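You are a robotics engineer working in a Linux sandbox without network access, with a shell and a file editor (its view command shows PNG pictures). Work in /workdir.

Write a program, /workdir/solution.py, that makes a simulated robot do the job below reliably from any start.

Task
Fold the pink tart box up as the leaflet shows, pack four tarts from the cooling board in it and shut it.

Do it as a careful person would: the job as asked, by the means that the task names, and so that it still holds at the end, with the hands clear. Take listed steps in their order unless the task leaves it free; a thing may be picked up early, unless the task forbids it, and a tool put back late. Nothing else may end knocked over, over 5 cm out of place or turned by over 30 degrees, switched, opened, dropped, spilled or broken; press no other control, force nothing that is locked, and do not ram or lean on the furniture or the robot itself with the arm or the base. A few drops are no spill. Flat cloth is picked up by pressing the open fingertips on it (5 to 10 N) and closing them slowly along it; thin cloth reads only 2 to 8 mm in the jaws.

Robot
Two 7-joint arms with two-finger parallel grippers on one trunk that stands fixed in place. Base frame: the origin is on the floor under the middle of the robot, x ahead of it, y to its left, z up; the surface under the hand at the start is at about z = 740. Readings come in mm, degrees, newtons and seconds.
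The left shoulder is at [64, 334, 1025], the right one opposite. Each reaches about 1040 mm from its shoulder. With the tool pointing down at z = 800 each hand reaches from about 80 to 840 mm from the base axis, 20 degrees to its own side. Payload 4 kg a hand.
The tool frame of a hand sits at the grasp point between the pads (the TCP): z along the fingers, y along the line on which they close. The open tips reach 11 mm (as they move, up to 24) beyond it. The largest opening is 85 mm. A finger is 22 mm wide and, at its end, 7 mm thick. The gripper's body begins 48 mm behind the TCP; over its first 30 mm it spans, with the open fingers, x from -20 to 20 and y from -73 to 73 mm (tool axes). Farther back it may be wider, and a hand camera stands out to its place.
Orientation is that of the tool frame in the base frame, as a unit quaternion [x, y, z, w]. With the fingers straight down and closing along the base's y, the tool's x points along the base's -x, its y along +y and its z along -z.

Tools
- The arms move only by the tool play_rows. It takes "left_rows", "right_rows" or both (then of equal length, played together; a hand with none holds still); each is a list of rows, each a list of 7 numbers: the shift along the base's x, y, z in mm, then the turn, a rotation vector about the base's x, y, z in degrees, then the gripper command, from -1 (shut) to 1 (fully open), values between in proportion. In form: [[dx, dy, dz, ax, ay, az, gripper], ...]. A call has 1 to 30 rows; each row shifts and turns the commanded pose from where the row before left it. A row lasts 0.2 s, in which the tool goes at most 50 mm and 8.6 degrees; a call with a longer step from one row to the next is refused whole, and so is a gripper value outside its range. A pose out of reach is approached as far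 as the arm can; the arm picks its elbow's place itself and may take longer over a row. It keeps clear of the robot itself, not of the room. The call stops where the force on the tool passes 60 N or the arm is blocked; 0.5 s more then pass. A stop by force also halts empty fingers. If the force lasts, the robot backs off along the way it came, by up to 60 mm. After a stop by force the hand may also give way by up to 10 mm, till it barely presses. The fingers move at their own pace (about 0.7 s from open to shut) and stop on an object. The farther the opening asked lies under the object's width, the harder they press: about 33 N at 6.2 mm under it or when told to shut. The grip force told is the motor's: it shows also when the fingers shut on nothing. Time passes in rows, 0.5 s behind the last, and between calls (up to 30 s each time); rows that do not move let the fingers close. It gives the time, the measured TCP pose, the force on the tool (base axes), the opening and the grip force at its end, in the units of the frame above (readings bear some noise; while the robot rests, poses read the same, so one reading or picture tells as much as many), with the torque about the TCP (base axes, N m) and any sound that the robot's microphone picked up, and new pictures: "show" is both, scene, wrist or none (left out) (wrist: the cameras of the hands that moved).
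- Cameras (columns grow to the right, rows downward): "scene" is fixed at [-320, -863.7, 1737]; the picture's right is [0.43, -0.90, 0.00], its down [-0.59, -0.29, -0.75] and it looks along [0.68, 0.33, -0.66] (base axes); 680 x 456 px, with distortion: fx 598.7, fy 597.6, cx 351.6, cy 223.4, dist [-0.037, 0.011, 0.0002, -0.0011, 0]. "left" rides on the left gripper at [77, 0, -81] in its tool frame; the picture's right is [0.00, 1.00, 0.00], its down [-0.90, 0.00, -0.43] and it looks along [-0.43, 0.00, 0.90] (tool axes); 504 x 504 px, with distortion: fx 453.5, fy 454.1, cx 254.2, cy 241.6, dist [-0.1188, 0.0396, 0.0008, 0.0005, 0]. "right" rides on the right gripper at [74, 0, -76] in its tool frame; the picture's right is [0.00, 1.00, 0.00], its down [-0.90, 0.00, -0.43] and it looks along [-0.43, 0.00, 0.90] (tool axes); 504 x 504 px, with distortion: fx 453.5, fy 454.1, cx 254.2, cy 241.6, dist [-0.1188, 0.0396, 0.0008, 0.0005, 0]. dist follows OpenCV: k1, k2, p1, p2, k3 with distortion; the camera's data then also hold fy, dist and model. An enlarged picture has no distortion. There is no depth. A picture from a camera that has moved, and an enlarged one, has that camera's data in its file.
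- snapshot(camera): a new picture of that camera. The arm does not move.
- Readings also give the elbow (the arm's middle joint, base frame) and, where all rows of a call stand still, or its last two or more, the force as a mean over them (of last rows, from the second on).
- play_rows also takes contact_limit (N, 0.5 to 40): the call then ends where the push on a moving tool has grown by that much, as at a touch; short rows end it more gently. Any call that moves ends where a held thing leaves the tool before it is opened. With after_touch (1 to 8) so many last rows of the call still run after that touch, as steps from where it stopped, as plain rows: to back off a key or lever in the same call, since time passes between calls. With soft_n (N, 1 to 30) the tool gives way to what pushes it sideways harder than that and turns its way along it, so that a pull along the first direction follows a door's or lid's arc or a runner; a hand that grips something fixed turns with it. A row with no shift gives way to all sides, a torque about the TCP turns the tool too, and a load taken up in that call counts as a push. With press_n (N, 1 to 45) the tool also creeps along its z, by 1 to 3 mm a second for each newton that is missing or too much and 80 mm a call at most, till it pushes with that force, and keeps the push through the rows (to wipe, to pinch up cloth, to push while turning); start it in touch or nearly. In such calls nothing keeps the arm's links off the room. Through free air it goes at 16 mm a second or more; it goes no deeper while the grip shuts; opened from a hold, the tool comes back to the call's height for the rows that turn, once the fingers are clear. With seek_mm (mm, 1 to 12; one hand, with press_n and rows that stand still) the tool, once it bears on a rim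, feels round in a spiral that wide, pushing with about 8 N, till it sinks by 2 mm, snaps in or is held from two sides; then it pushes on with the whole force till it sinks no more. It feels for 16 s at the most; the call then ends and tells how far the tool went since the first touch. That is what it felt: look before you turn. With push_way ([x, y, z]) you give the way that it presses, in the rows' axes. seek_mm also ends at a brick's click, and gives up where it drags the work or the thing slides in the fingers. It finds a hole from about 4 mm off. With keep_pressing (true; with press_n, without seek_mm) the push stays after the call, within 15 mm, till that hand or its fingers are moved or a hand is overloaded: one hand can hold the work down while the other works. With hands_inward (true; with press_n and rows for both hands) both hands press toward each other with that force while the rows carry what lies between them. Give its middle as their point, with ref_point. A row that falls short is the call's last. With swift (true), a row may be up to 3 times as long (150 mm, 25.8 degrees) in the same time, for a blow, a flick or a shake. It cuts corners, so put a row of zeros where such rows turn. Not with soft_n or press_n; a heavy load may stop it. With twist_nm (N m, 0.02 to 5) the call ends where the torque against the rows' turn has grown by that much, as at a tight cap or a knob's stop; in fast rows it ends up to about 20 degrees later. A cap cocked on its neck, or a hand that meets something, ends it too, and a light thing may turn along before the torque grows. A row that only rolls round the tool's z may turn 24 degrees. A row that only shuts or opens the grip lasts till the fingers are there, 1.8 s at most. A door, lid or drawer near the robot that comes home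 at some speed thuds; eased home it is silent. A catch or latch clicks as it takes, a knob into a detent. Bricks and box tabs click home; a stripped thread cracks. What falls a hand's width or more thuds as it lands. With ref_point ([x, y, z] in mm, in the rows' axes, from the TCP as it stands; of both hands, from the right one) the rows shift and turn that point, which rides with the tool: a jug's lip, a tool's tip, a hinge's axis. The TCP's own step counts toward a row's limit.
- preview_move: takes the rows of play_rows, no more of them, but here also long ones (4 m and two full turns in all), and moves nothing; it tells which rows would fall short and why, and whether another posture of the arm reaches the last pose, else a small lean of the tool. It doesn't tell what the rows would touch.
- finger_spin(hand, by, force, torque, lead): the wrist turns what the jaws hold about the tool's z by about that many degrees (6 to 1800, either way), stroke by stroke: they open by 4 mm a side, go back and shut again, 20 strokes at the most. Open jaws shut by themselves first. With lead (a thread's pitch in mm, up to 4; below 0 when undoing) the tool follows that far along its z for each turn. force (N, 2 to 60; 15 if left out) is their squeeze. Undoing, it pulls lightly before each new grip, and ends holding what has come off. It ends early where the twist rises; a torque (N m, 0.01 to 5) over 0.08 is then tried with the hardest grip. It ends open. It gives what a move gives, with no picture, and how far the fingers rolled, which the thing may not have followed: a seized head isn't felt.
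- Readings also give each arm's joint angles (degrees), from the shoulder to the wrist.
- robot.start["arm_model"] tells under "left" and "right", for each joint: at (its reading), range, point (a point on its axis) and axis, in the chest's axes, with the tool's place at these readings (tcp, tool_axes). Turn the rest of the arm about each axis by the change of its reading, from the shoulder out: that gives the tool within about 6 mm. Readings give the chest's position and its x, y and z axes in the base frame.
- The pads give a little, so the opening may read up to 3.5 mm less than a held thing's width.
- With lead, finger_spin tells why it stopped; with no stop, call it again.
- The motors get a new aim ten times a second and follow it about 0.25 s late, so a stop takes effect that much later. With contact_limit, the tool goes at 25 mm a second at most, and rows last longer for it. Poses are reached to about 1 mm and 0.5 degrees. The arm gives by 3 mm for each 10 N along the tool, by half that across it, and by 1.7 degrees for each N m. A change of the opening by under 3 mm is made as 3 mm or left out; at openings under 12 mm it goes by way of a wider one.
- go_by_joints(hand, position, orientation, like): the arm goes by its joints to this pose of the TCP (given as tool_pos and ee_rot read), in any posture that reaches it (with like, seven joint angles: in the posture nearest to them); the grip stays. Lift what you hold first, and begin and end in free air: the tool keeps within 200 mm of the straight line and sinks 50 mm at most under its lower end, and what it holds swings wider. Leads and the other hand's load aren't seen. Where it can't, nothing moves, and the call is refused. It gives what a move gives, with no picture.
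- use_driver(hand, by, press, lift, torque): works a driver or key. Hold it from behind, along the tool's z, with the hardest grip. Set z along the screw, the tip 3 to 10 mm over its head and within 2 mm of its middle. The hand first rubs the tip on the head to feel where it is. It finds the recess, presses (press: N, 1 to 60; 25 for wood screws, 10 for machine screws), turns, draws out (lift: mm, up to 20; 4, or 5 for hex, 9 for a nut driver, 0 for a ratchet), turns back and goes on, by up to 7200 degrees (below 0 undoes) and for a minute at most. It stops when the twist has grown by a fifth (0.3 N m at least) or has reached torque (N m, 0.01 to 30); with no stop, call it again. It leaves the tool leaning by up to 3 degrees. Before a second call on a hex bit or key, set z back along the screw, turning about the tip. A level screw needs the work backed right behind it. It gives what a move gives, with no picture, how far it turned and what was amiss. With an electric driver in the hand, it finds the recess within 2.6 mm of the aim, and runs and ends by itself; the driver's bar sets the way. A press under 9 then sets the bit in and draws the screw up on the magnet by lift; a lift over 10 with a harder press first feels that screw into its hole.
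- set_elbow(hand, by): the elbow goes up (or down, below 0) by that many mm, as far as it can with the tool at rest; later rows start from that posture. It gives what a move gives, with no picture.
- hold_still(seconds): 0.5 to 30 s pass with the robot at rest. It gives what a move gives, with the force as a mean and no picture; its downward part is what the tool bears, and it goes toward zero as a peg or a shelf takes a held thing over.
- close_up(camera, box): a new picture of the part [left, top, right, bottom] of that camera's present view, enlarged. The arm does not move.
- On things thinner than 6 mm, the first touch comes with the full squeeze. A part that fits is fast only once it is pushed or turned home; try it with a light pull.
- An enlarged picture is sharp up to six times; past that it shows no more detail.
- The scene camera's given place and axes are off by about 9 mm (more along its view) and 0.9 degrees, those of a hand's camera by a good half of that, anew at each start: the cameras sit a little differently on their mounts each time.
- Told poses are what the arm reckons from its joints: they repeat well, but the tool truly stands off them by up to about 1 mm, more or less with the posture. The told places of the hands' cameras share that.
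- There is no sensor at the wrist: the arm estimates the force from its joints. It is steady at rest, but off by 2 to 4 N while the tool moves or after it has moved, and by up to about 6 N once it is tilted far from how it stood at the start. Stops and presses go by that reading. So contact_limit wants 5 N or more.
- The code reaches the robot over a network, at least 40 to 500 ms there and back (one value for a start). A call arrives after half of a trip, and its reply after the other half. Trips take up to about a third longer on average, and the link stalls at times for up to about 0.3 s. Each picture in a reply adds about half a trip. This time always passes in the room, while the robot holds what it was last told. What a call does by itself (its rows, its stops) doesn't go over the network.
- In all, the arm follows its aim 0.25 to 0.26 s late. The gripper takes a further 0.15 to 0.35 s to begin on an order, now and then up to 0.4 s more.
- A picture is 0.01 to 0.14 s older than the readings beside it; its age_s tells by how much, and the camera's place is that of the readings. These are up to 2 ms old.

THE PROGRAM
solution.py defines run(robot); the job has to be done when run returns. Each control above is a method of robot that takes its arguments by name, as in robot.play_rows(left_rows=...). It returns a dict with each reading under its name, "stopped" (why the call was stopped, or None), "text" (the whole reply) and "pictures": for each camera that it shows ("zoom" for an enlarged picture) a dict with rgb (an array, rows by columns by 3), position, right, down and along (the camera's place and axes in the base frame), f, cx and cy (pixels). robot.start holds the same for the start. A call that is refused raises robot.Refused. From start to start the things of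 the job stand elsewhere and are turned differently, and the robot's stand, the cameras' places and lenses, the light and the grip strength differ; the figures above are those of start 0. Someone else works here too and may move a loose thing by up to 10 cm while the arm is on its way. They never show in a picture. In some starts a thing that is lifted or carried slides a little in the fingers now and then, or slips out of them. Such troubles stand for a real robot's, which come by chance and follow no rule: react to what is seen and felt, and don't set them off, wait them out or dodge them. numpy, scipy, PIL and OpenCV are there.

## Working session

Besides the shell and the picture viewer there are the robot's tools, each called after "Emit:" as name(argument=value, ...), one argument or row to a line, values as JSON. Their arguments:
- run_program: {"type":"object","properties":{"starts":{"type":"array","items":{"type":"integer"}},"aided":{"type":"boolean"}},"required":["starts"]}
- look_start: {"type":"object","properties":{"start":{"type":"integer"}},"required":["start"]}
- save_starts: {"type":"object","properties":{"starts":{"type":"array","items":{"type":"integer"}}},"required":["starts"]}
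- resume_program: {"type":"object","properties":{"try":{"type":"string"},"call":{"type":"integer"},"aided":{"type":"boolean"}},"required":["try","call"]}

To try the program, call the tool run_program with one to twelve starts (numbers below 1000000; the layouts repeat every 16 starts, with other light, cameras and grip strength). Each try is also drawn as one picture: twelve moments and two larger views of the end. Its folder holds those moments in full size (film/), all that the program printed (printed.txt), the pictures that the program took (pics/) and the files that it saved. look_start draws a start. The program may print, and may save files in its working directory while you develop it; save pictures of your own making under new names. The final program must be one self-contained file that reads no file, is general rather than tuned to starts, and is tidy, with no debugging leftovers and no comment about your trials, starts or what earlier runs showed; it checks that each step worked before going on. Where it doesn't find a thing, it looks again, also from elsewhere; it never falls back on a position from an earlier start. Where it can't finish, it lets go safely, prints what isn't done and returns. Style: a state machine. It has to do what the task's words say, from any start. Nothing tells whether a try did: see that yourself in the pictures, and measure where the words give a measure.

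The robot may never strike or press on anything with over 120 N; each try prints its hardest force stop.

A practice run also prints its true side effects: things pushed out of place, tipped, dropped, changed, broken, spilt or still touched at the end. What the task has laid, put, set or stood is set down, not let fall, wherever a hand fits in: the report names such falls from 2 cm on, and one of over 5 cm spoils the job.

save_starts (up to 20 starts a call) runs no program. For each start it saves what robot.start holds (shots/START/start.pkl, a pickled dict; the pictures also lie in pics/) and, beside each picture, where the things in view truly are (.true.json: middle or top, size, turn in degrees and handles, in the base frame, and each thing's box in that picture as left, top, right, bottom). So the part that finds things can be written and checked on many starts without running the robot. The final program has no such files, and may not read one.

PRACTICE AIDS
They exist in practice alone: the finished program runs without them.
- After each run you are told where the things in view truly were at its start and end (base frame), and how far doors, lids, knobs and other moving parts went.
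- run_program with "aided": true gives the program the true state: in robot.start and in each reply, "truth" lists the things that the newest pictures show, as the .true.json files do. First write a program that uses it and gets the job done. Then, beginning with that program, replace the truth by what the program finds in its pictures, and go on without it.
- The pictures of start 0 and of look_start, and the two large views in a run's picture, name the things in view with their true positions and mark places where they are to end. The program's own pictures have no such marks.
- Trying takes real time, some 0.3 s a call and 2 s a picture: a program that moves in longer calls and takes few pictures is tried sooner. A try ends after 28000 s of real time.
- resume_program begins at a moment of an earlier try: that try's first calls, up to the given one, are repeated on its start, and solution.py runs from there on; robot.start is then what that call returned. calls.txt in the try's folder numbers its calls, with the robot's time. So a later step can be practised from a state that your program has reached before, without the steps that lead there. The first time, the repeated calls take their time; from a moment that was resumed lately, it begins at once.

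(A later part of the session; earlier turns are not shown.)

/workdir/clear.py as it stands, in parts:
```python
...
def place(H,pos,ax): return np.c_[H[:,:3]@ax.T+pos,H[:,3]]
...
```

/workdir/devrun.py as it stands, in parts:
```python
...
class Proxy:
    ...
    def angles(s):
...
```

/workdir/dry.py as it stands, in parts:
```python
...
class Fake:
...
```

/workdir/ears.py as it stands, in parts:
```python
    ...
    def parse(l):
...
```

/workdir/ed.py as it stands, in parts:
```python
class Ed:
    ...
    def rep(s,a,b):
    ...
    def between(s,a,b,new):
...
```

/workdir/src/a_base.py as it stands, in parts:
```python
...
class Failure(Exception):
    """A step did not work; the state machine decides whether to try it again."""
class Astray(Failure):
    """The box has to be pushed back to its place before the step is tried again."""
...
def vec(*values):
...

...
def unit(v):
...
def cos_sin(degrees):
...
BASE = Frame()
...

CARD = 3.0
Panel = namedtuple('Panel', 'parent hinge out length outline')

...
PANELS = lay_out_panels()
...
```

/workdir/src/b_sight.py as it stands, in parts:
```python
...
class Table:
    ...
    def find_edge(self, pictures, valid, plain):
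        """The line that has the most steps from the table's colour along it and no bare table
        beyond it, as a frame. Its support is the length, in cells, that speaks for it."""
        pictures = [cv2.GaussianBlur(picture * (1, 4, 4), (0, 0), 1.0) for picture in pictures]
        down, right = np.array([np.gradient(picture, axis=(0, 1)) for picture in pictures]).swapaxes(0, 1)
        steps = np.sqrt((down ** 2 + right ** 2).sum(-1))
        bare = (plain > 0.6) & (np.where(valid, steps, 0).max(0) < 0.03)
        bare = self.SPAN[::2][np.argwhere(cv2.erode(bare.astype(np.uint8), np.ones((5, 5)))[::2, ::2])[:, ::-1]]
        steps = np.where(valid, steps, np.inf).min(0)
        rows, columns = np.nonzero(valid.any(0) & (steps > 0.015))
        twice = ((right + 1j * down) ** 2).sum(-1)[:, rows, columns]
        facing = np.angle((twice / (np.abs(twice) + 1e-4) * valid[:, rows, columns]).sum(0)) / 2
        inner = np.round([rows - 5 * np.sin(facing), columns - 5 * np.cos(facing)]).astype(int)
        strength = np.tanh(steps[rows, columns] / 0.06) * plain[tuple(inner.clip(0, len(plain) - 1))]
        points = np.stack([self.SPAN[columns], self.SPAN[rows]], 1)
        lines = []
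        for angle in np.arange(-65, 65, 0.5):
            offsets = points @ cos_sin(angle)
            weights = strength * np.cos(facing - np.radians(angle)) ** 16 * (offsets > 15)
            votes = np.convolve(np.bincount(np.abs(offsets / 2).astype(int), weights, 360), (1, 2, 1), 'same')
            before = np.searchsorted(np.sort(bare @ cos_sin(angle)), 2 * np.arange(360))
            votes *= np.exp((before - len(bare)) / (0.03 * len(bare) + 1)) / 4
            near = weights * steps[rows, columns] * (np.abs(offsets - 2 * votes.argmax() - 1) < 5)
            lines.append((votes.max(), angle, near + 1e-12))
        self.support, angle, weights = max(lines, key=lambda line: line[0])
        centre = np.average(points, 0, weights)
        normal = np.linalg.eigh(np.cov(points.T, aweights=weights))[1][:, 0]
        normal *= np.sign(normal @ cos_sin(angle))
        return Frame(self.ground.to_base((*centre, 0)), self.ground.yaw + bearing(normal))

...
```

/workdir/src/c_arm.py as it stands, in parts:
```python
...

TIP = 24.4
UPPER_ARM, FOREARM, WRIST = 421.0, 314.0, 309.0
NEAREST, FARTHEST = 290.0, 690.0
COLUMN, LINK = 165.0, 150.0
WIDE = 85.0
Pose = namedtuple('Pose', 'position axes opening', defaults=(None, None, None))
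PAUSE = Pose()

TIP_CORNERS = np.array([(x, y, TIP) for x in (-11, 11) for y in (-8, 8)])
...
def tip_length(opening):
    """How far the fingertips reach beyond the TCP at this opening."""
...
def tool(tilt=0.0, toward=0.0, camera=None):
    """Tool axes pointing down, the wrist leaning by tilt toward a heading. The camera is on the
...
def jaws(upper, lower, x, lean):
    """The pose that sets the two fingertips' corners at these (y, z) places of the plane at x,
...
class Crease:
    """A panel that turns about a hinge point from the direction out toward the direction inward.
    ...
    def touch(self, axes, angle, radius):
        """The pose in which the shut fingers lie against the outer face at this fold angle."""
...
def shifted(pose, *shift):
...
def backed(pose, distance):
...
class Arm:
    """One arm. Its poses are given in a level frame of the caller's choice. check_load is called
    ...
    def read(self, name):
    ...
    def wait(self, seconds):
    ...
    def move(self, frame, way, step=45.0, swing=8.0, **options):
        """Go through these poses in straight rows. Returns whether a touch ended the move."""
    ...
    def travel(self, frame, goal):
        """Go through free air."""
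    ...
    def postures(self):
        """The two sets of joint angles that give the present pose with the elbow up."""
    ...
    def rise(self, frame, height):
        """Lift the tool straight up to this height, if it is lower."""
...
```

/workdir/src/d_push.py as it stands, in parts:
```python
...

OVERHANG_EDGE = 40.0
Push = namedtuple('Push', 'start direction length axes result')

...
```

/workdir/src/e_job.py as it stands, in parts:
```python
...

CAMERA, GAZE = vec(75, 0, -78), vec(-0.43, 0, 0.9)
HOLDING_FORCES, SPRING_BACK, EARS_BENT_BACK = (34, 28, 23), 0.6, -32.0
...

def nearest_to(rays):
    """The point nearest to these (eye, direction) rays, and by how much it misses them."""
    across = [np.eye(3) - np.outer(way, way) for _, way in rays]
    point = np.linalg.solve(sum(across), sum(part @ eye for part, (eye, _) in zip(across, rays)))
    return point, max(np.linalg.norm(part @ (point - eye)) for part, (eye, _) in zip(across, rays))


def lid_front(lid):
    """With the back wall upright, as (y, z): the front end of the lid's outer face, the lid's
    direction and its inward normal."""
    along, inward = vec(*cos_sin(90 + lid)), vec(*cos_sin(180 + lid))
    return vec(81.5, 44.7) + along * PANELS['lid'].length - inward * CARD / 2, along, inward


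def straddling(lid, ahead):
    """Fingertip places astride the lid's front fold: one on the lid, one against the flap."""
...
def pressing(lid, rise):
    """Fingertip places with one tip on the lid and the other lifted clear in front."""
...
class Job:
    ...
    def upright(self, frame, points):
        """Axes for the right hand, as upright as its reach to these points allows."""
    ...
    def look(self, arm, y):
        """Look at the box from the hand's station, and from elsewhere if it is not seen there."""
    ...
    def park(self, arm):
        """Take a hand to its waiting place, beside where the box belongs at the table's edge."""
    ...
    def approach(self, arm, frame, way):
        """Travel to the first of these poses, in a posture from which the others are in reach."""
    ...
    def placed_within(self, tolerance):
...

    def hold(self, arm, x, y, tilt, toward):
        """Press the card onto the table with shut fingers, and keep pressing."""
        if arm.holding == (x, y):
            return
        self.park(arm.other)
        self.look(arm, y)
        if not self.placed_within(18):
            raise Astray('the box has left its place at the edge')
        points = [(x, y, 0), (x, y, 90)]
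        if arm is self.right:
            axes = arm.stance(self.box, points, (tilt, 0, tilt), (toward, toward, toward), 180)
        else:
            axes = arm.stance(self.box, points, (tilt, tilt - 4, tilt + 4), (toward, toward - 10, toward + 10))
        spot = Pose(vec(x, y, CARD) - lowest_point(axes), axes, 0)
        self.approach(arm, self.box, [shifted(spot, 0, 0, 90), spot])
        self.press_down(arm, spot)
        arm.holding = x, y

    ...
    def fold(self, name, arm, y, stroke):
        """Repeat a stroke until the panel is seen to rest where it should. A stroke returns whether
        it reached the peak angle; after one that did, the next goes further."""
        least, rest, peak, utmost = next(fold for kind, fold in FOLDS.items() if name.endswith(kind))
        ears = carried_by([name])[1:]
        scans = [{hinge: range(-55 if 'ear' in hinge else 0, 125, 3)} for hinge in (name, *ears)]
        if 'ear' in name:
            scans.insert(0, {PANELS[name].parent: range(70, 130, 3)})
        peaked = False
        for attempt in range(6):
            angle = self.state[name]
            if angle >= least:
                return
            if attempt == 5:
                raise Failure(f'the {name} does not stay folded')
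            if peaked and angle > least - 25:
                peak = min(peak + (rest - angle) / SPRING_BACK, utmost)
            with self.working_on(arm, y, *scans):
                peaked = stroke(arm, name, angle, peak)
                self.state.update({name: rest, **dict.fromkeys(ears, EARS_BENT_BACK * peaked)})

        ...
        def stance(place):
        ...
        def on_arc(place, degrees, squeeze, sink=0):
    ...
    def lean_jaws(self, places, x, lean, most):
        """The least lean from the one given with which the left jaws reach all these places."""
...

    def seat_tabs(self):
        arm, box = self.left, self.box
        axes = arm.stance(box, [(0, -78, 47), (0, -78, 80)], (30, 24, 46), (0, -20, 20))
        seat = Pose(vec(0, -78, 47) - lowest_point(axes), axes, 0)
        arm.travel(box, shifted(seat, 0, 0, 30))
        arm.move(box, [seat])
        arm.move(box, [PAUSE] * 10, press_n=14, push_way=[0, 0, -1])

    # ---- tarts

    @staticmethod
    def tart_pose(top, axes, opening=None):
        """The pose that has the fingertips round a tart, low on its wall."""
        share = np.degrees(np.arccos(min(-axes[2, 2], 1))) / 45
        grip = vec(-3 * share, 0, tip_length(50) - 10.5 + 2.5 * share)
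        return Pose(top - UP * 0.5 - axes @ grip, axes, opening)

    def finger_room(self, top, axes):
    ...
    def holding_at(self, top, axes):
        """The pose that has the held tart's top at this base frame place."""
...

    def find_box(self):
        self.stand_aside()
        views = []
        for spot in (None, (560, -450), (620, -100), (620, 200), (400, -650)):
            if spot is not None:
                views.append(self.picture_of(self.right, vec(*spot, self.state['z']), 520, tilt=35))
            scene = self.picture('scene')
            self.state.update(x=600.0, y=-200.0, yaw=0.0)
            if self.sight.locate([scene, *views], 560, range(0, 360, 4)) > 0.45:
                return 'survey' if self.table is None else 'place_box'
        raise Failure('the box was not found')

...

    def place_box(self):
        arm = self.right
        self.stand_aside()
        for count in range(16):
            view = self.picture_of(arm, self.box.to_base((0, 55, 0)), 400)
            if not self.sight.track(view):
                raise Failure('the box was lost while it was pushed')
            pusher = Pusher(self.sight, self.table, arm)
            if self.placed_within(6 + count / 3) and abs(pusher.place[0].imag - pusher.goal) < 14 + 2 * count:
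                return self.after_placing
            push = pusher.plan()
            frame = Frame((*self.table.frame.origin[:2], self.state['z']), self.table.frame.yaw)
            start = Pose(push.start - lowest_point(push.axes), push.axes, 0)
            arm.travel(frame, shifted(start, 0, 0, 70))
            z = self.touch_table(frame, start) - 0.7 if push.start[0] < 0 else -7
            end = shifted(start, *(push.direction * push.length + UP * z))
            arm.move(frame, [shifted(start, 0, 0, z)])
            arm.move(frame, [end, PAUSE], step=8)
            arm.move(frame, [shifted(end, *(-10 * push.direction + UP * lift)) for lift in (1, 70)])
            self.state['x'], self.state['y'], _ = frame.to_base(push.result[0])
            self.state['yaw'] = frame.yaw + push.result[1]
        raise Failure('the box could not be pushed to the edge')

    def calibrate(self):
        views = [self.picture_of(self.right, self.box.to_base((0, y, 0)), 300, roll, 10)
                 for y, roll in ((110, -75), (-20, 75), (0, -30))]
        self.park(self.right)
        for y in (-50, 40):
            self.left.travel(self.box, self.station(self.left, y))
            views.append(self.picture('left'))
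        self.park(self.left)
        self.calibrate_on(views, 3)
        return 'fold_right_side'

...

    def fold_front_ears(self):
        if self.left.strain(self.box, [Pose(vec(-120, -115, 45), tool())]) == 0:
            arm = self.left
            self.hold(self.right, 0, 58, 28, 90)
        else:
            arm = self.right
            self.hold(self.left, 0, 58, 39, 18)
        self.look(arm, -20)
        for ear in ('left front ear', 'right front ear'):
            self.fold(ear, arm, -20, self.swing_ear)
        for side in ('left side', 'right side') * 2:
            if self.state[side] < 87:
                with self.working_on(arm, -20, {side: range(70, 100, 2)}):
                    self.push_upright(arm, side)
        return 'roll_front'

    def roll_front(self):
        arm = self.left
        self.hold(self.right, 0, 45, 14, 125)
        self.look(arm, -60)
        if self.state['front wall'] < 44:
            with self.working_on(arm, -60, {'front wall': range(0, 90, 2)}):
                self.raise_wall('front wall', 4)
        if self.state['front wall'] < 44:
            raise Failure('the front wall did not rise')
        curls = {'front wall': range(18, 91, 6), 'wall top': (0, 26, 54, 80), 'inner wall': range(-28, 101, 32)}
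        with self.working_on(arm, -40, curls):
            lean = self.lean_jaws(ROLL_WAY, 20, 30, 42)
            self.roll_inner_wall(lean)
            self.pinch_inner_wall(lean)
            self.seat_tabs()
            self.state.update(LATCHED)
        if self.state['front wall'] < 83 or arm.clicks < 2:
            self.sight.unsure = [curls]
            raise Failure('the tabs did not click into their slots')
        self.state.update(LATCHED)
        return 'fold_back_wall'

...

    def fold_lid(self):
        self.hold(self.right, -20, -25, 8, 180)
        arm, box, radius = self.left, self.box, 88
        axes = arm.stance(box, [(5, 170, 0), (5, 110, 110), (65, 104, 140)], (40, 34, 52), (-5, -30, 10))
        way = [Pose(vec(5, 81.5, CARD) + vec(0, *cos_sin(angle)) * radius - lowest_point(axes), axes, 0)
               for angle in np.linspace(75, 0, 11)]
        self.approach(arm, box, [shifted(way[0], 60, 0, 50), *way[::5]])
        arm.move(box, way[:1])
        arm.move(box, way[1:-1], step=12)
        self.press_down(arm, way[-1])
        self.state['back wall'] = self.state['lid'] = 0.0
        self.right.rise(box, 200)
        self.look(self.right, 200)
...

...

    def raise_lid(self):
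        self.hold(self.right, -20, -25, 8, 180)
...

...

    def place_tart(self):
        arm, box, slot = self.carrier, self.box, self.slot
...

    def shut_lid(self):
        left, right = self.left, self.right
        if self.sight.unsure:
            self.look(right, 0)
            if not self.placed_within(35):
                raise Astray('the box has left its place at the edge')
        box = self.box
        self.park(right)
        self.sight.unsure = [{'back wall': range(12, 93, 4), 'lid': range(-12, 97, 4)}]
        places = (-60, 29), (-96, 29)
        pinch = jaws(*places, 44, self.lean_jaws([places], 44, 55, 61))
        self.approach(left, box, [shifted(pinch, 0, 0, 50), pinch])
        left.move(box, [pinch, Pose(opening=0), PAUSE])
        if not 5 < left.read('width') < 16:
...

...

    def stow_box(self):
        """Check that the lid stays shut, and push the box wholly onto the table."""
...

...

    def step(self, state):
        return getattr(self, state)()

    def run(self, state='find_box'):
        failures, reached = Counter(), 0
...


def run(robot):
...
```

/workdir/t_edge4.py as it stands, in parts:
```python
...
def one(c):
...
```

```bash
cd /workdir && cat dry.py; awk 'length>108 {print FILENAME": "FNR": "$0}' src/*.py
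```

```text
# offline dry run: strain and hand clearance for a range of shoulder places
from dv import *
import core,clear,collections
D=pickle.load(open('shots/0/start.pkl','rb'))
VERB=len(sys.argv)>1
class Fake:
    class Refused(Exception): pass
    def __init__(s): s.start={k:v for k,v in D.items() if k!='pictures'};s.r={k:v for k,v in s.start.items()};s.rep=collections.defaultdict(lambda:[999,0,999,999,0,999,999,999]);s.job=None
    def out(s): return {**s.r,'text':'heard: click, click','stopped':None}
    def play_rows(s,**k):
        fr=sys._getframe(1);names=[]
        while fr:
            if fr.f_code.co_filename.endswith('core.py') and fr.f_code.co_name not in('move','step','run','fold','approach'):
                names.append(fr.f_code.co_name+(':'+fr.f_locals['name'] if isinstance(fr.f_locals.get('name'),str) else ''))
            fr=fr.f_back
        key='/'.join(names[::-1][:2])
        for h,o in(('left','right'),('right','left')):
            if h+'_rows' not in k: continue
            arm=getattr(s.job,h)
            Q=lambda h:(vec(*s.r[h+'_tool_pos']),Rotation.from_quat(s.r[h+'_ee_rot']).as_matrix())
            other=clear.place(clear.hand_pts(s.r[o+'_width']),*Q(o));pos,ax=Q(h);R=s.rep[key+' '+h[0]]
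            if names[0]=='travel':
                g=clear.card_gap(s.job.state,s.r,{h+'_width':(k[h+'_rows'][-1][6]+1)*42.6},k);R[5]=min(R[5],g[0])
                if g[0]<12 and VERB: print('   card',key,h,g)
            for row in k[h+'_rows']:
                pos=pos+row[:3];ax=turn(row[3:6])@ax;w=(row[6]+1)*42.6
                wr=pos-ax[:,2]*WRIST;d=np.linalg.norm(wr-arm.shoulder)
                R[0]=min(R[0],d);R[1]=max(R[1],d);R[2]=min(R[2],clear.gap(clear.place(clear.hand_pts(w),pos,ax),other)[0]);R[3]=min(R[3],np.linalg.norm((wr-arm.other.shoulder)[:2]))
                H=clear.place(clear.hand_pts(w),pos,ax);R[6]=min(R[6],(np.linalg.norm(np.maximum(np.c_[H[:,0]-165,np.abs(H[:,1])-460,H[:,2]-740],0),axis=1)-H[:,3]).min())
                R[7]=min(R[7],np.linalg.norm(wr-arm.other.links(),axis=1).min())
            if w<3 and names[0]=='shut_lid' and h=='left': w=9
            s.r[h+'_tool_pos']=pos.tolist();s.r[h+'_ee_rot']=Rotation.from_matrix(ax).as_quat().tolist();s.r[h+'_width']=w
            s.job.readings.update(s.r);q=min(arm.postures(),key=lambda a:np.abs(a[[4,6]]).max());s.r[h+'_joint angles']=q.tolist();R[4]=max(R[4],abs(q[5]));s.r[h+'_elbow']=(arm.shoulder+turn(UP*-q[0])@turn((0,q[1],0))@vec(0,0,UPPER_ARM)).tolist()
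        return s.out()
    def hold_still(s,**k): return s.out()
    set_elbow=go_by_joints=hold_still
    def preview_move(s,**k): return {'text':''}
class Dry(Job):
    def picture(s,c): return None
    def touch_table(s,f,pose): s.right.move(f,[pose]);return 0
    def edge_at(s,y): return 40
def one(yaw,d,sft):
    f=Fake();j=Dry(f);f.job=j;B=Frame((0,0,740),yaw);o=j.left.shoulder-B.axes@vec(d,sft,0)
    j.state.update(x=o[0],y=o[1],yaw=yaw);j.sight.track=lambda v:True;j.table=type('T',(),{'frame':Frame(j.box.to_base((40,0,0)),yaw)})
    j.stand_aside();j.park(j.right);j.park(j.left);f.rep.clear()
    inner=Arm.move
    st='fold_right_side'
    while st!='check_box':
        if st=='fold_left_side': j.state.update({n:-30 for n in HINGES if 'ear' in n})
        if st in('fold_left_side','fold_lid'):
            lb=j.lift_by_edge
            j.lift_by_edge=lambda r,n,a,p:(Job.lift_by_edge(j,r,n,a,p),Job.lift_by_edge(j,r,n,20,p))[1]
        if st=='fold_front_ears': j.state.update({'left side':85,'right side':85})
        st=j.step(st)
    j.state.update({'back wall':36,'lid':0});j.park(j.left);j.shut_lid();j.park(j.right);j.look(j.left,0)
    return f.rep
if __name__=='__main__':
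    np.set_printoptions(precision=0)
    for name,cases in(('diag',[(135,730,-90),(135,730,-160),(135,785,-227),(135,785,-90),(135,844,-120)]),('square',[(180,481,-300)])):
        reps=[one(*c) for c in cases];print(name)
        for k in reps[0]:
            A=np.array([r[k] for r in reps if k in r]);v=[A[:,0].min(),A[:,1].max(),A[:,2].min(),A[:,3].min(),A[:,4].max(),A[:,5].min(),A[:,6].min(),A[:,7].min()]
            if v[0]<262 or v[1]>712 or v[2]<22 or v[3]<140 or v[4]>108 or v[5]<14 or v[6]<25 or v[7]<140: print('  ',k,'span %.0f..%.0f hands %.0f column %.0f j6 %.0f card %.0f plate %.0f link %.0f'%tuple(v))
src/b_sight.py: 323:         bare = self.SPAN[::2][np.argwhere(cv2.erode(bare.astype(np.uint8), np.ones((5, 5)))[::2, ::2])[:, ::-1]]
src/b_sight.py: 335:             votes = np.convolve(np.bincount(np.abs(offsets / 2).astype(int), weights, 360), (1, 2, 1), 'same')
src/c_arm.py: 280:         like = (max if turn_over else min)(self.postures(), key=lambda angles: np.abs(angles[[4, 6]] - now).max())
src/e_job.py: 64:         self.left, self.right = (Arm(robot, self.readings, side, self.check_load) for side in ('left', 'right'))
src/e_job.py: 226:             axes = arm.stance(self.box, points, (tilt, tilt - 4, tilt + 4), (toward, toward - 10, toward + 10))
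src/e_job.py: 337:             way = [on_arc(first, a, np.interp(a, (18, 40), (most, 7))) for a in (3, 7, 12, 18, 24, 32, 40, 48)]
src/e_job.py: 439:             return jaws(vec(-84, z) + vec(*cos_sin(rock)) * gap, (-84, z), 20, lean)._replace(opening=opening)
src/e_job.py: 509:         self.carrier.move(BASE, [self.holding_at(top, axes) for top, axes, _ in way] + [PAUSE], step, swing=6)
src/e_job.py: 593:             if self.placed_within(6 + count / 3) and abs(pusher.place[0].imag - pusher.goal) < 14 + 2 * count:
src/e_job.py: 662:         curls = {'front wall': range(18, 91, 6), 'wall top': (0, 26, 54, 80), 'inner wall': range(-28, 101, 32)}
src/e_job.py: 905:             arm.move(BASE, [Pose(arm.position + 100 * unit((arm.position - arm.other.position) * (1, 1, 0)))])
```

```bash
cd /workdir && cat > t_same.py <<'EOF'
import sys,hashlib,json
sys.argv=sys.argv[:1]
import dry,numpy as np
log=[];inner=dry.Fake.play_rows
def rec(s,**k):
    log.append(json.dumps({a:np.round(b,4).tolist() if isinstance(b,list) else b for a,b in k.items()}));return inner(s,**k)
dry.Fake.play_rows=rec
for c in((135,785,-90),(180,481,-300)): dry.one(*c)
print(len(log),hashlib.md5(''.join(log).encode()).hexdigest())
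EOF
cp -r src src_087 && python t_same.py && python - <<'EOF'
from ed import Ed
with Ed('a_base.py') as e:
    e.rep("""CARD = 3.0
""","""CARD = 3.0  # thickness
""")
with Ed('b_sight.py') as e:
    e.rep("""        bare = self.SPAN[::2][np.argwhere(cv2.erode(bare.astype(np.uint8), np.ones((5, 5)))[::2, ::2])[:, ::-1]]
""","""        bare = cv2.erode(bare.astype(np.uint8), np.ones((5, 5)))[::2, ::2]
        bare = self.SPAN[::2][np.argwhere(bare)[:, ::-1]]
""")
    e.rep("""            votes = np.convolve(np.bincount(np.abs(offsets / 2).astype(int), weights, 360), (1, 2, 1), 'same')
""","""            votes = np.bincount(np.abs(offsets / 2).astype(int), weights, 360)
            votes = np.convolve(votes, (1, 2, 1), 'same')
""")
    e.rep("""        down, right = np.array([np.gradient(picture, axis=(0, 1)) for picture in pictures]).swapaxes(0, 1)
""","""        down, right = np.gradient(np.array(pictures), axis=(1, 2))
""")
with Ed('c_arm.py') as e:
    e.rep("""TIP = 24.4
UPPER_ARM, FOREARM, WRIST = 421.0, 314.0, 309.0
NEAREST, FARTHEST = 290.0, 690.0
COLUMN, LINK = 165.0, 150.0
WIDE = 85.0
Pose = namedtuple('Pose', 'position axes opening', defaults=(None, None, None))
PAUSE = Pose()
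""","""TIP = 24.4  # from the TCP to the ends of the shut fingers
WIDE = 85.0  # the largest opening
UPPER_ARM, FOREARM, WRIST = 421.0, 314.0, 309.0  # shoulder to elbow to wrist to TCP
NEAREST, FARTHEST = 290.0, 690.0  # the wrist's distance from its shoulder
COLUMN, LINK = 165.0, 150.0  # the wrist's least distance from the other arm's column and links

# What a pose leaves out stays as it is, so an empty pose is a row that stands still.
Pose = namedtuple('Pose', 'position axes opening', defaults=(None, None, None))
PAUSE = Pose()
""")
    e.rep("""        like = (max if turn_over else min)(self.postures(), key=lambda angles: np.abs(angles[[4, 6]] - now).max())
""","""        choose = max if turn_over else min
        like = choose(self.postures(), key=lambda angles: np.abs(angles[[4, 6]] - now).max())
""")
with Ed('d_push.py') as e:
    e.rep("""OVERHANG_EDGE = 40.0
""","""OVERHANG_EDGE = 40.0  # the box frame x at which the table should end
""")
with Ed('e_job.py') as e:
    e.between("CAMERA, GAZE =","def nearest_to(",'''CAMERA, GAZE = vec(75, 0, -78), vec(-0.43, 0, 0.9)  # a hand's camera in the tool frame
HOLDING_FORCES = 34, 28, 23

# A panel is folded to its peak angle, at most to the utmost, so that it springs back to its rest
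# angle; the least angle is good enough. Folding a side that far bends its ears back.
Fold = namedtuple('Fold', 'least rest peak utmost')
FOLDS = {'side': Fold(87, 91, 155, 172), 'front ear': Fold(77, 83, 146, 172),
         'back ear': Fold(88, 93, 162, 172), 'wing': Fold(91, 96, 162, 172),
         'flap': Fold(54, 65, 115, 126)}
KEPT_SHARE = 0.6  # of each further degree of the peak, the part that stays
EARS_BENT_BACK = -32.0

# The (y, z) places of the two fingertips while they roll the front wall over the ears, the
# opening at which the pinched wall is flat, and the angles once its tabs are in their slots.
ROLL_WAY = [((-150, 62), (-178, 28)), ((-100, 73), (-128, 36)), ((-53, 75), (-84, 35)),
            ((-41, 56), (-83, 33)), ((-42, 34), (-83, 25)), ((-53, 19), (-84, 18)),
            ((-60, 11), (-84, 11))]
FLAT_PINCH = 10.4
LATCHED = {'front wall': 90.0, 'wall top': 84.0, 'inner wall': 96.0, 'left side': 90.0,
           'right side': 90.0, 'left front ear': 90.0, 'right front ear': 90.0}

TART_TOP, TART_RADIUS, BOARD = 16.0, 26.0, 10.0
TART_GRIP, TIGHTER_GRIP = (58, 54, 51, 47.5), 44.4  # openings
LOW_CARRY, HIGH_CARRY = 34 + TART_TOP, 52 + TART_TOP  # over the other tarts, over the walls
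SLOTS = [vec(x, y, CARD + TART_TOP) for x, y in ((32, -32), (-32, 32), (-32, -32), (32, 32))]

# The states at which the parts of the job begin, and where the machine goes on after a failure
# if not with the same state.
GOALS = {'fold_right_side': 'folding up the sides', 'fold_back_ears': 'folding in the ears',
         'roll_front': 'latching the front wall', 'fold_back_wall': 'raising the back wall',
         'fold_lid': "folding the lid's wings and flap", 'check_box': 'packing four tarts',
         'shut_lid': 'shutting the lid'}
AGAIN = {'survey': 'find_box', 'place_box': 'find_box', 'calibrate': 'place_box',
         'find_tart': 'check_box', 'pick_tart': 'check_box', 'place_tart': 'check_box',
         'stow_box': 'shut_lid'}


''')
    e.rep("(rest - angle) / SPRING_BACK","(rest - angle) / KEPT_SHARE")
    e.rep("""        self.left, self.right = (Arm(robot, self.readings, side, self.check_load) for side in ('left', 'right'))
""","""        self.left = Arm(robot, self.readings, 'left', self.check_load)
        self.right = Arm(robot, self.readings, 'right', self.check_load)
""")
    e.rep("""            axes = arm.stance(self.box, points, (tilt, tilt - 4, tilt + 4), (toward, toward - 10, toward + 10))
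""","""            axes = arm.stance(self.box, points, tilt + vec(0, -4, 4), toward + vec(0, -10, 10))
""")
    e.rep("""            way = [on_arc(first, a, np.interp(a, (18, 40), (most, 7))) for a in (3, 7, 12, 18, 24, 32, 40, 48)]
""","""            way = [on_arc(first, a, np.interp(a, (18, 40), (most, 7)))
                   for a in (3, 7, 12, 18, 24, 32, 40, 48)]
""")
    e.rep("""            return jaws(vec(-84, z) + vec(*cos_sin(rock)) * gap, (-84, z), 20, lean)._replace(opening=opening)
""","""            outside = vec(-84, z)
            return jaws(outside + vec(*cos_sin(rock)) * gap, outside, 20, lean)._replace(opening=opening)
""")
    e.rep("""        self.carrier.move(BASE, [self.holding_at(top, axes) for top, axes, _ in way] + [PAUSE], step, swing=6)
""","""        poses = [self.holding_at(top, axes) for top, axes, _ in way]
        self.carrier.move(BASE, poses + [PAUSE], step, swing=6)
""")
    e.rep("""            if self.placed_within(6 + count / 3) and abs(pusher.place[0].imag - pusher.goal) < 14 + 2 * count:
""","""            along = abs(pusher.place[0].imag - pusher.goal)
            if self.placed_within(6 + count / 3) and along < 14 + 2 * count:
""")
    e.rep("""        curls = {'front wall': range(18, 91, 6), 'wall top': (0, 26, 54, 80), 'inner wall': range(-28, 101, 32)}
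""","""        curls = {'front wall': range(18, 91, 6), 'wall top': (0, 26, 54, 80),
                 'inner wall': range(-28, 101, 32)}
""")
    e.rep("""            arm.move(BASE, [Pose(arm.position + 100 * unit((arm.position - arm.other.position) * (1, 1, 0)))])
""","""            away = unit((arm.position - arm.other.position) * (1, 1, 0))
            arm.move(BASE, [Pose(arm.position + 100 * away)])
""")
    def doc(head,text): e.rep(head+"\n",head+'\n        """'+text+'"""\n')
    doc("    def seat_tabs(self):","Press on top of the front wall, which drives the tabs into their slots.")
    doc("    def find_box(self):","Look for the blank in the scene picture, adding views of the right hand until it shows.")
    doc("    def place_box(self):","Push the box, looking before each push, until its right side overhangs the table.")
    doc("    def calibrate(self):","Fit both hand cameras' mounts to the blank in the postures that the job uses.")
    doc("    def fold_front_ears(self):","Swing the ears in with the hand that reaches them, and set the sides upright.")
    doc("    def roll_front(self):","Raise the front wall, roll the inner wall over the ears and latch its tabs.")
    doc("    def fold_lid(self):","The left hand lays the back wall and the lid flat and holds them, while the right one\n        folds the left wing and the flap.")
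    doc("    def raise_lid(self):","Set the back wall's crease, so that the lid stays off the table.")
    doc("    def place_tart(self):","Carry the tart low to the box, lift it over the wall and set it down in its place.")
    e.between("    def shut_lid(self):","    def stow_box(self):",'''    def shut_lid(self):
        """Swing the lid over and tuck it in; the next state checks that it stays shut."""
        if self.sight.unsure:
            self.look(self.right, 0)
            if not self.placed_within(35):
                raise Astray('the box has left its place at the edge')
        self.park(self.right)
        self.sight.unsure = [{'back wall': range(12, 93, 4), 'lid': range(-12, 97, 4)}]
        self.swing_lid_over()
        self.tuck_lid_in()
        return 'stow_box'

''')
    e.rep("    # ---- tarts\n",'''    def swing_lid_over(self):
        """The left jaws steady the front wall while the right fingers push the lid over."""
        left, right, box = self.left, self.right, self.box
        places = (-60, 29), (-96, 29)
        pinch = jaws(*places, 44, self.lean_jaws([places], 44, 55, 61))
        self.approach(left, box, [shifted(pinch, 0, 0, 50), pinch])
        left.move(box, [pinch, Pose(opening=0), PAUSE])
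        if not 5 < left.read('width') < 16:
            raise Failure('the front wall is not between the fingers')
        back, lid = self.state['back wall'], self.state['lid']
        right.travel(box, shifted(behind_lid(back - 8, lid), 0, 20, 130))
        right.move(box, [shifted(behind_lid(back - 8, lid), 0, 20, 0)])
        right.move(box, [behind_lid(angle, lid) for angle in np.linspace(back, 90, 12)], step=20)
        right.move(box, [behind_lid(90, angle) for angle in np.linspace(min(lid, 50), 50, 10)], step=15)
        left.move(box, [Pose(opening=24), PAUSE, PAUSE, backed(pinch, 50)._replace(opening=24)])
        right.move(box, [behind_lid(90, angle) for angle in (55, 59, 63)], step=10)
        self.state.update({'back wall': 90.0, 'lid': 60.0})

    def tuck_lid_in(self):
        """The left jaws take the lid over from the right fingers, which then prop the back wall.
        They guide the flap behind the front wall and press the lid home."""
        left, right, box = self.left, self.right, self.box
        lean = self.lean_jaws([straddling(62, 16), straddling(81.5, -9), pressing(90, 8)], 35, 35, 47)
        first = jaws(*straddling(62, 16), 35, lean)
        beside = [backed(Pose(vec(x, -78, z), first.axes, 24), TIP) for x, z in ((112, 105), (108, 165))]
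        left.move(box, beside + [backed(first, 60), PAUSE], step=25, swing=5)
        left.move(box, [backed(first, 10)])
        left.move(box, [first], step=8)
        axes = tool(15, 90)
        prop = Pose(vec(0, 84.5, 28) - axes @ vec(11, 0, tip_length(WIDE)), axes, WIDE)
        right.move(box, [shifted(behind_lid(90, 63), 0, 25, 40), Pose(prop.position + (-35, 45, 110))])
        right.travel(box, shifted(prop, 0, 45, 80))
        right.move(box, [shifted(prop, 0, 20, 0)])
        right.move(box, [prop], step=8)
        left.move(box, [jaws(*straddling(*at), 35, lean) for at in ((62, 4), (65, -9))] + [PAUSE], step=5)
        left.move(box, [jaws(*straddling(at, -9), 35, lean) for at in (70, 74, 78, 81.5)] + [PAUSE], step=6)
        left.move(box, [jaws(*pressing(*at), 35, lean) for at in ((81.5, -5), (82, 8))] + [PAUSE],
                  step=6, swing=5)
        for angle in (86, 90):
            left.move(box, [jaws(*pressing(angle, 8), 35, lean), PAUSE, PAUSE], step=6)
        left.wait(5)
        left.rise(box, 110)
        right.move(box, [shifted(prop, 0, 25, 0), shifted(prop, 0, 25, 170)])
        self.state.update({'back wall': 88.0, 'lid': 91.0, 'flap': 86.0})

    # ---- tarts
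''')
    e.rep("def lid_front(lid):",'''def behind_lid(back, lid):
    """The pose that has the shut fingers against the lid's outer face at these fold angles."""
    out = vec(0, *cos_sin(back))
    hinge = vec(-35, 81.5, CARD / 2) + out * PANELS['back wall'].length
    crease = Crease(hinge, out, (0, -out[2], out[1]), 155)
    return crease.touch(tool(20, 90, 180), lid, np.interp(lid, (0, 60), (135, 105)))._replace(opening=0)


def lid_front(lid):''')
    e.rep("    def hold(self, arm, x, y, tilt, toward):","    # ---- holding and folding\n\n    def hold(self, arm, x, y, tilt, toward):")
    e.rep("""    def step(self, state):
        return""","""    def step(self, state):
        \"\"\"Do one state and return the name of the next.\"\"\"
        return""")
    doc("    def run(self, state='find_box'):","Go from state to state; give up when one of them has failed four times.")
EOF
sed -i "s/names\[0\]=='shut_lid' and h/names[0]=='swing_lid_over' and h/" dry.py; python t_same.py; cat t_edge4.py | head -30
```

```text
490 810c350e904a267f9c3d1ff8ea50807c
490 810c350e904a267f9c3d1ff8ea50807c
from t_edge import *
import multiprocessing as mp,time
TRUE={0:551,1:551,6:551,7:551,9:551,12:551}
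def one(c):
    s,views,t=get(c);k=int(c[0].split('start')[1])%16
    yaw,d=(180,501) if k in(2,15) else (135,TRUE.get(k,501))
    t0=time.process_time();t=Table(s,views);t0=time.process_time()-t0;n=heading(yaw);p=s.box.origin;p=p+n*(-d-p@n)
    grid=level_grid(t.ground,t.SPAN,t.SPAN);im=np.zeros(grid.shape,np.float32)
    for v in views[::-1]:
        px=v.project(grid);m=v.sample(v.clear,px)[...,None]>.99;im=np.where(m,v.sample(v.rgb,px),im)
    im=np.clip(im*1.2,0,255).astype(np.uint8)[...,::-1].copy();e=(t.room<4)&(t.room>0);im[e]=(255,255,0);im[np.abs(t.frame.from_base(grid)[...,0])<1.2]=(0,255,0)
    im=cv2.resize(im[:,60:440],None,fx=.5,fy=.5,interpolation=cv2.INTER_AREA);cv2.putText(im,c[0].replace('_start','_'),(2,12),0,.4,(255,255,255))
    return c[0],wrap(t.frame.yaw-yaw),t.frame.from_base(p)[0],t.support,t0,im
if __name__=='__main__':
    with mp.Pool(2) as p: R=p.map(one,cases())
    X=np.array([r[1:5] for r in R]);print(X.min(0),X.max(0),X.std(0))
    R=sorted([r for r in R if r[0][:3] in('066','072','080','084')],key=lambda r:int(r[0].split('start')[1])%16)
    tile([r[5] for r in R],10)
```

```bash
cd /workdir && python -c "import dv" && cp core.py solution.py && python -m py_compile solution.py && python - <<'EOF'
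import ast,re,collections
src=open('/workdir/solution.py').read();t=ast.parse(src)
names=collections.Counter(re.findall(r'[A-Za-z_]\w*',src))
defs=[n.name for n in ast.walk(t) if isinstance(n,(ast.FunctionDef,ast.ClassDef))]+[n.id for n in ast.walk(t) if isinstance(n,ast.Name) and isinstance(n.ctx,ast.Store)]
print('used once:',sorted({d for d in defs if names[d]==1}))
for f in ast.walk(t):
    if isinstance(f,ast.FunctionDef):
        st={n.id for n in ast.walk(f) if isinstance(n,ast.Name) and isinstance(n.ctx,ast.Store)}|{a.arg for a in f.args.args}
        ld={n.id for n in ast.walk(f) if isinstance(n,ast.Name) and isinstance(n.ctx,ast.Load)}
        if st-ld-{'_','self'}: print(f.name,st-ld-{'_','self'})
print(max(map(len,src.splitlines())),len(src.splitlines()),re.findall(r'open\(|pickle|truth|import .*',src))
EOF
```

```text
used once: ['heights', 'tools']
plan {'tools', 'heights'}
108 1965 ['import itertools', 'import re', 'import Counter, namedtuple', 'import contextmanager', 'import cv2', 'import numpy as np', 'import Rotation']
```

Emit:
run_program(
  starts=[220,221,222,223,224,225,226,227,228,229,230,231],
)

```text
start 220: the program ran to its end; ended at 923 s after 558 calls; force stops 0; side effects: none; picture: runs/088_start220/film.png
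truly, at the start (base frame, mm): pink tart box middle [617.0, -430.0, 741.0], turned 94.0 degrees; tart middle [976.0, -312.0, 759.0], turned 48.0 degrees; pink tart box inside top [615.0, -430.0, 743.0], turned 94.0 degrees; tart middle [791.0, -145.0, 759.0], turned 159.0 degrees; tart middle [852.0, -201.0, 759.0], turned 122.0 degrees; tart middle [914.0, -257.0, 759.0], turned 85.0 degrees; pink tart box left side middle [624.0, -528.0, 741.0], turned to 0.0 degrees (shut 90.0, open 0.0); pink tart box left back ear middle [522.0, -535.0, 741.0], turned to 0.0 degrees (shut 90.0, open 0.0); pink tart box back wall middle [514.0, -437.0, 741.0], turned to -0.0 degrees (shut 90.0, open 0.0); pink tart box left lid wing middle [420.0, -533.0, 741.0], turned to 0.0 degrees (shut 90.0, open 0.0); pink tart box left front ear middle [729.0, -520.0, 741.0], turned to -0.0 degrees (shut 90.0, open 0.0); pink tart box lid middle [416.0, -444.0, 741.0], turned to 0.0 degrees (shut 90.0, open 0.0); pink tart box right side middle [610.0, -332.0, 741.0], turned to 0.0 degrees (shut 90.0, open 0.0); pink tart box right back ear middle [508.0, -340.0, 741.0], turned to 0.0 degrees (shut 90.0, open 0.0); pink tart box front wall middle [720.0, -423.0, 741.0], turned to -0.0 degrees (shut 90.0, open 0.0); pink tart box wall top middle [745.0, -421.0, 741.0], turned to 0.0 degrees (shut 90.0, open 0.0)
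truly, at the end (base frame, mm): pink tart box middle [588.0, -323.0, 741.0], turned 135.0 degrees; pink tart box inside top [586.0, -324.0, 743.0], turned 135.0 degrees; pink tart box right side middle [534.0, -268.0, 763.0], turned to 89.8 degrees (shut 90.0, open 0.0); pink tart box right lid wing middle [534.0, -275.0, 767.0], turned to 93.1 degrees (shut 90.0, open 0.0); pink tart box wall top middle [643.0, -267.0, 785.0], turned to 81.6 degrees (shut 90.0, open 0.0); pink tart box right back ear middle [495.0, -341.0, 763.0], turned to 89.3 degrees (shut 90.0, open 0.0); pink tart box lid flap middle [637.0, -273.0, 766.0], turned to 86.1 degrees (shut 90.0, open 0.0); pink tart box inner wall middle [641.0, -270.0, 764.0], turned to 97.4 degrees (shut 90.0, open 0.0); pink tart box front wall middle [646.0, -265.0, 763.0], turned to 89.4 degrees (shut 90.0, open 0.0); pink tart box lid middle [582.0, -328.0, 784.0], turned to 93.4 degrees (shut 90.0, open 0.0); pink tart box back wall middle [529.0, -381.0, 763.0], turned to 87.1 degrees (shut 90.0, open 0.0); pink tart box left back ear middle [569.0, -415.0, 763.0], turned to 89.3 degrees (shut 90.0, open 0.0); crate end middle [393.0, -696.0, 810.0], turned -135.0 degrees; crate end middle [366.0, -723.0, 810.0], turned -135.0 degrees; pink tart box left lid wing middle [634.0, -376.0, 767.0], turned to 95.4 degrees (shut 90.0, open 0.0); pink tart box left side middle [641.0, -377.0, 763.0], turned to 89.8 degrees (shut 90.0, open 0.0)
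truly, parts that move: pink tart box left side turns from 90 (shut) to 0 (open) degrees: 0 at the start, -0.1 to 155.8 on the way, 89.8 at the end; pink tart box left back ear turns from 90 (shut) to 0 (open) degrees: 0 at the start, -62.5 to 155.2 on the way, 89.3 at the end; pink tart box back wall turns from 90 (shut) to 0 (open) degrees: -0 at the start, -0 to 90.6 on the way, 87.1 at the end; pink tart box left lid wing turns from 90 (shut) to 0 (open) degrees: 0 at the start, 0 to 164.3 on the way, 95.4 at the end; pink tart box left front ear turns from 90 (shut) to 0 (open) degrees: -0 at the start, -62.5 to 146.4 on the way, 89.5 at the end; pink tart box lid turns from 90 (shut) to 0 (open) degrees: 0 at the start, -2.4 to 93.4 on the way, 93.4 at the end; pink tart box right side turns from 90 (shut) to 0 (open) degrees: 0 at the start, 0 to 155.4 on the way, 89.8 at the end; pink tart box right back ear turns from 90 (shut) to 0 (open) degrees: 0 at the start, -61.5 to 157.7 on the way, 89.3 at the end

start 221: the program ran to its end; ended at 1084 s after 575 calls; force stops 0; side effects: none; picture: runs/088_start221/film.png
truly, at the start (base frame, mm): pink tart box middle [580.0, -447.0, 741.0], turned 123.0 degrees; tart middle [775.0, -155.0, 759.0], turned 100.0 degrees; pink tart box inside top [578.0, -447.0, 743.0], turned 123.0 degrees; tart middle [848.0, -304.0, 759.0], turned 26.0 degrees; tart middle [812.0, -230.0, 759.0], turned 63.0 degrees; tart middle [739.0, -81.0, 759.0], turned 137.0 degrees; pink tart box back wall middle [493.0, -503.0, 741.0], turned to -0.0 degrees (shut 90.0, open 0.0); pink tart box left side middle [633.0, -529.0, 741.0], turned to 0.0 degrees (shut 90.0, open 0.0); pink tart box left back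 ear middle [547.0, -585.0, 741.0], turned to 0.0 degrees (shut 90.0, open 0.0); pink tart box right side middle [526.0, -364.0, 741.0], turned to 0.0 degrees (shut 90.0, open 0.0); pink tart box right back ear middle [440.0, -421.0, 741.0], turned to 0.0 degrees (shut 90.0, open 0.0); pink tart box lid middle [411.0, -556.0, 741.0], turned to 0.0 degrees (shut 90.0, open 0.0); pink tart box front wall middle [666.0, -390.0, 741.0], turned to -0.0 degrees (shut 90.0, open 0.0); pink tart box left lid wing middle [457.0, -632.0, 741.0], turned to 0.0 degrees (shut 90.0, open 0.0); pink tart box right lid wing middle [361.0, -484.0, 741.0], turned to 0.0 degrees (shut 90.0, open 0.0); pink tart box wall top middle [687.0, -377.0, 741.0], turned to 0.0 degrees (shut 90.0, open 0.0)
truly, at the end (base frame, mm): pink tart box middle [524.0, -315.0, 741.0], turned 135.0 degrees; pink tart box inside top [522.0, -317.0, 743.0], turned 135.0 degrees; pink tart box right side middle [469.0, -262.0, 763.0], turned to 90.2 degrees (shut 90.0, open 0.0); pink tart box right lid wing middle [470.0, -269.0, 768.0], turned to 94.8 degrees (shut 90.0, open 0.0); pink tart box wall top middle [579.0, -260.0, 785.0], turned to 82.6 degrees (shut 90.0, open 0.0); pink tart box lid flap middle [573.0, -266.0, 767.0], turned to 86.5 degrees (shut 90.0, open 0.0); pink tart box right back ear middle [431.0, -335.0, 763.0], turned to 89.4 degrees (shut 90.0, open 0.0); pink tart box inner wall middle [576.0, -262.0, 764.0], turned to 96.4 degrees (shut 90.0, open 0.0); pink tart box front wall middle [581.0, -257.0, 763.0], turned to 89.4 degrees (shut 90.0, open 0.0); pink tart box lid middle [519.0, -320.0, 784.0], turned to 92.9 degrees (shut 90.0, open 0.0); pink tart box back wall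 middle [465.0, -374.0, 763.0], turned to 87.1 degrees (shut 90.0, open 0.0); pink tart box left back ear middle [505.0, -408.0, 763.0], turned to 89.4 degrees (shut 90.0, open 0.0); pink tart box left lid wing middle [570.0, -368.0, 768.0], turned to 96.6 degrees (shut 90.0, open 0.0); crate end middle [287.0, -731.0, 810.0], turned -135.0 degrees; pink tart box left side middle [578.0, -369.0, 763.0], turned to 90.2 degrees (shut 90.0, open 0.0); crate end middle [260.0, -758.0, 810.0], turned -135.0 degrees
truly, parts that move: pink tart box back wall turns from 90 (shut) to 0 (open) degrees: -0 at the start, -0.1 to 90.6 on the way, 87.1 at the end; pink tart box left side turns from 90 (shut) to 0 (open) degrees: 0 at the start, -0.1 to 156.5 on the way, 90.2 at the end; pink tart box left back ear turns from 90 (shut) to 0 (open) degrees: 0 at the start, -65.2 to 158.2 on the way, 89.4 at the end; pink tart box right side turns from 90 (shut) to 0 (open) degrees: 0 at the start, 0 to 155.1 on the way, 90.2 at the end; pink tart box right back ear turns from 90 (shut) to 0 (open) degrees: 0 at the start, -60.7 to 157 on the way, 89.4 at the end; pink tart box lid turns from 90 (shut) to 0 (open) degrees: 0 at the start, -2.4 to 92.9 on the way, 92.9 at the end; pink tart box front wall turns from 90 (shut) to 0 (open) degrees: -0 at the start, -0 to 90.8 on the way, 89.4 at the end; pink tart box left lid wing turns from 90 (shut) to 0 (open) degrees: 0 at the start, 0 to 163.3 on the way, 96.6 at the end

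start 222: the program ran to its end; ended at 1120 s after 557 calls; force stops 0; side effects: none; picture: runs/088_start222/film.png
truly, at the start (base frame, mm): pink tart box middle [633.0, -370.0, 741.0], turned 139.0 degrees; tart middle [720.0, -148.0, 759.0], turned 171.0 degrees; pink tart box inside top [632.0, -371.0, 743.0], turned 139.0 degrees; tart middle [936.0, -274.0, 759.0], turned 60.0 degrees; tart middle [792.0, -190.0, 759.0], turned 134.0 degrees; tart middle [864.0, -232.0, 759.0], turned 97.0 degrees; pink tart box back wall middle [565.0, -448.0, 741.0], turned to -0.0 degrees (shut 90.0, open 0.0); pink tart box lid middle [500.0, -522.0, 741.0], turned to 0.0 degrees (shut 90.0, open 0.0); pink tart box right back ear middle [492.0, -383.0, 741.0], turned to 0.0 degrees (shut 90.0, open 0.0); pink tart box right lid wing middle [432.0, -465.0, 741.0], turned to 0.0 degrees (shut 90.0, open 0.0); pink tart box left back ear middle [639.0, -512.0, 741.0], turned to 0.0 degrees (shut 90.0, open 0.0); pink tart box left lid wing middle [565.0, -582.0, 741.0], turned to 0.0 degrees (shut 90.0, open 0.0); pink tart box right side middle [559.0, -305.0, 741.0], turned to 0.0 degrees (shut 90.0, open 0.0); pink tart box lid flap middle [439.0, -592.0, 741.0], turned to 0.0 degrees (shut 90.0, open 0.0); pink tart box left side middle [707.0, -435.0, 741.0], turned to 0.0 degrees (shut 90.0, open 0.0); pink tart box front wall middle [701.0, -292.0, 741.0], turned to -0.0 degrees (shut 90.0, open 0.0)
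truly, at the end (base frame, mm): pink tart box middle [538.0, -302.0, 741.0], turned 134.0 degrees; pink tart box inside top [537.0, -303.0, 743.0], turned 134.0 degrees; pink tart box right side middle [485.0, -247.0, 763.0], turned to 90.2 degrees (shut 90.0, open 0.0); pink tart box right lid wing middle [486.0, -254.0, 768.0], turned to 93.5 degrees (shut 90.0, open 0.0); pink tart box wall top middle [594.0, -247.0, 785.0], turned to 82.3 degrees (shut 90.0, open 0.0); pink tart box right back ear middle [446.0, -320.0, 763.0], turned to 89.3 degrees (shut 90.0, open 0.0); pink tart box lid flap middle [588.0, -253.0, 768.0], turned to 86.7 degrees (shut 90.0, open 0.0); pink tart box inner wall middle [592.0, -250.0, 764.0], turned to 96.7 degrees (shut 90.0, open 0.0); pink tart box lid middle [533.0, -307.0, 785.0], turned to 92.7 degrees (shut 90.0, open 0.0); pink tart box front wall middle [597.0, -245.0, 763.0], turned to 89.4 degrees (shut 90.0, open 0.0); pink tart box back wall middle [479.0, -360.0, 763.0], turned to 87.0 degrees (shut 90.0, open 0.0); pink tart box left back ear middle [518.0, -394.0, 763.0], turned to 89.3 degrees (shut 90.0, open 0.0); crate end middle [322.0, -696.0, 810.0], turned -135.0 degrees; pink tart box left lid wing middle [584.0, -356.0, 768.0], turned to 95.6 degrees (shut 90.0, open 0.0); pink tart box left side middle [591.0, -357.0, 763.0], turned to 90.1 degrees (shut 90.0, open 0.0); crate end middle [296.0, -723.0, 810.0], turned -135.0 degrees
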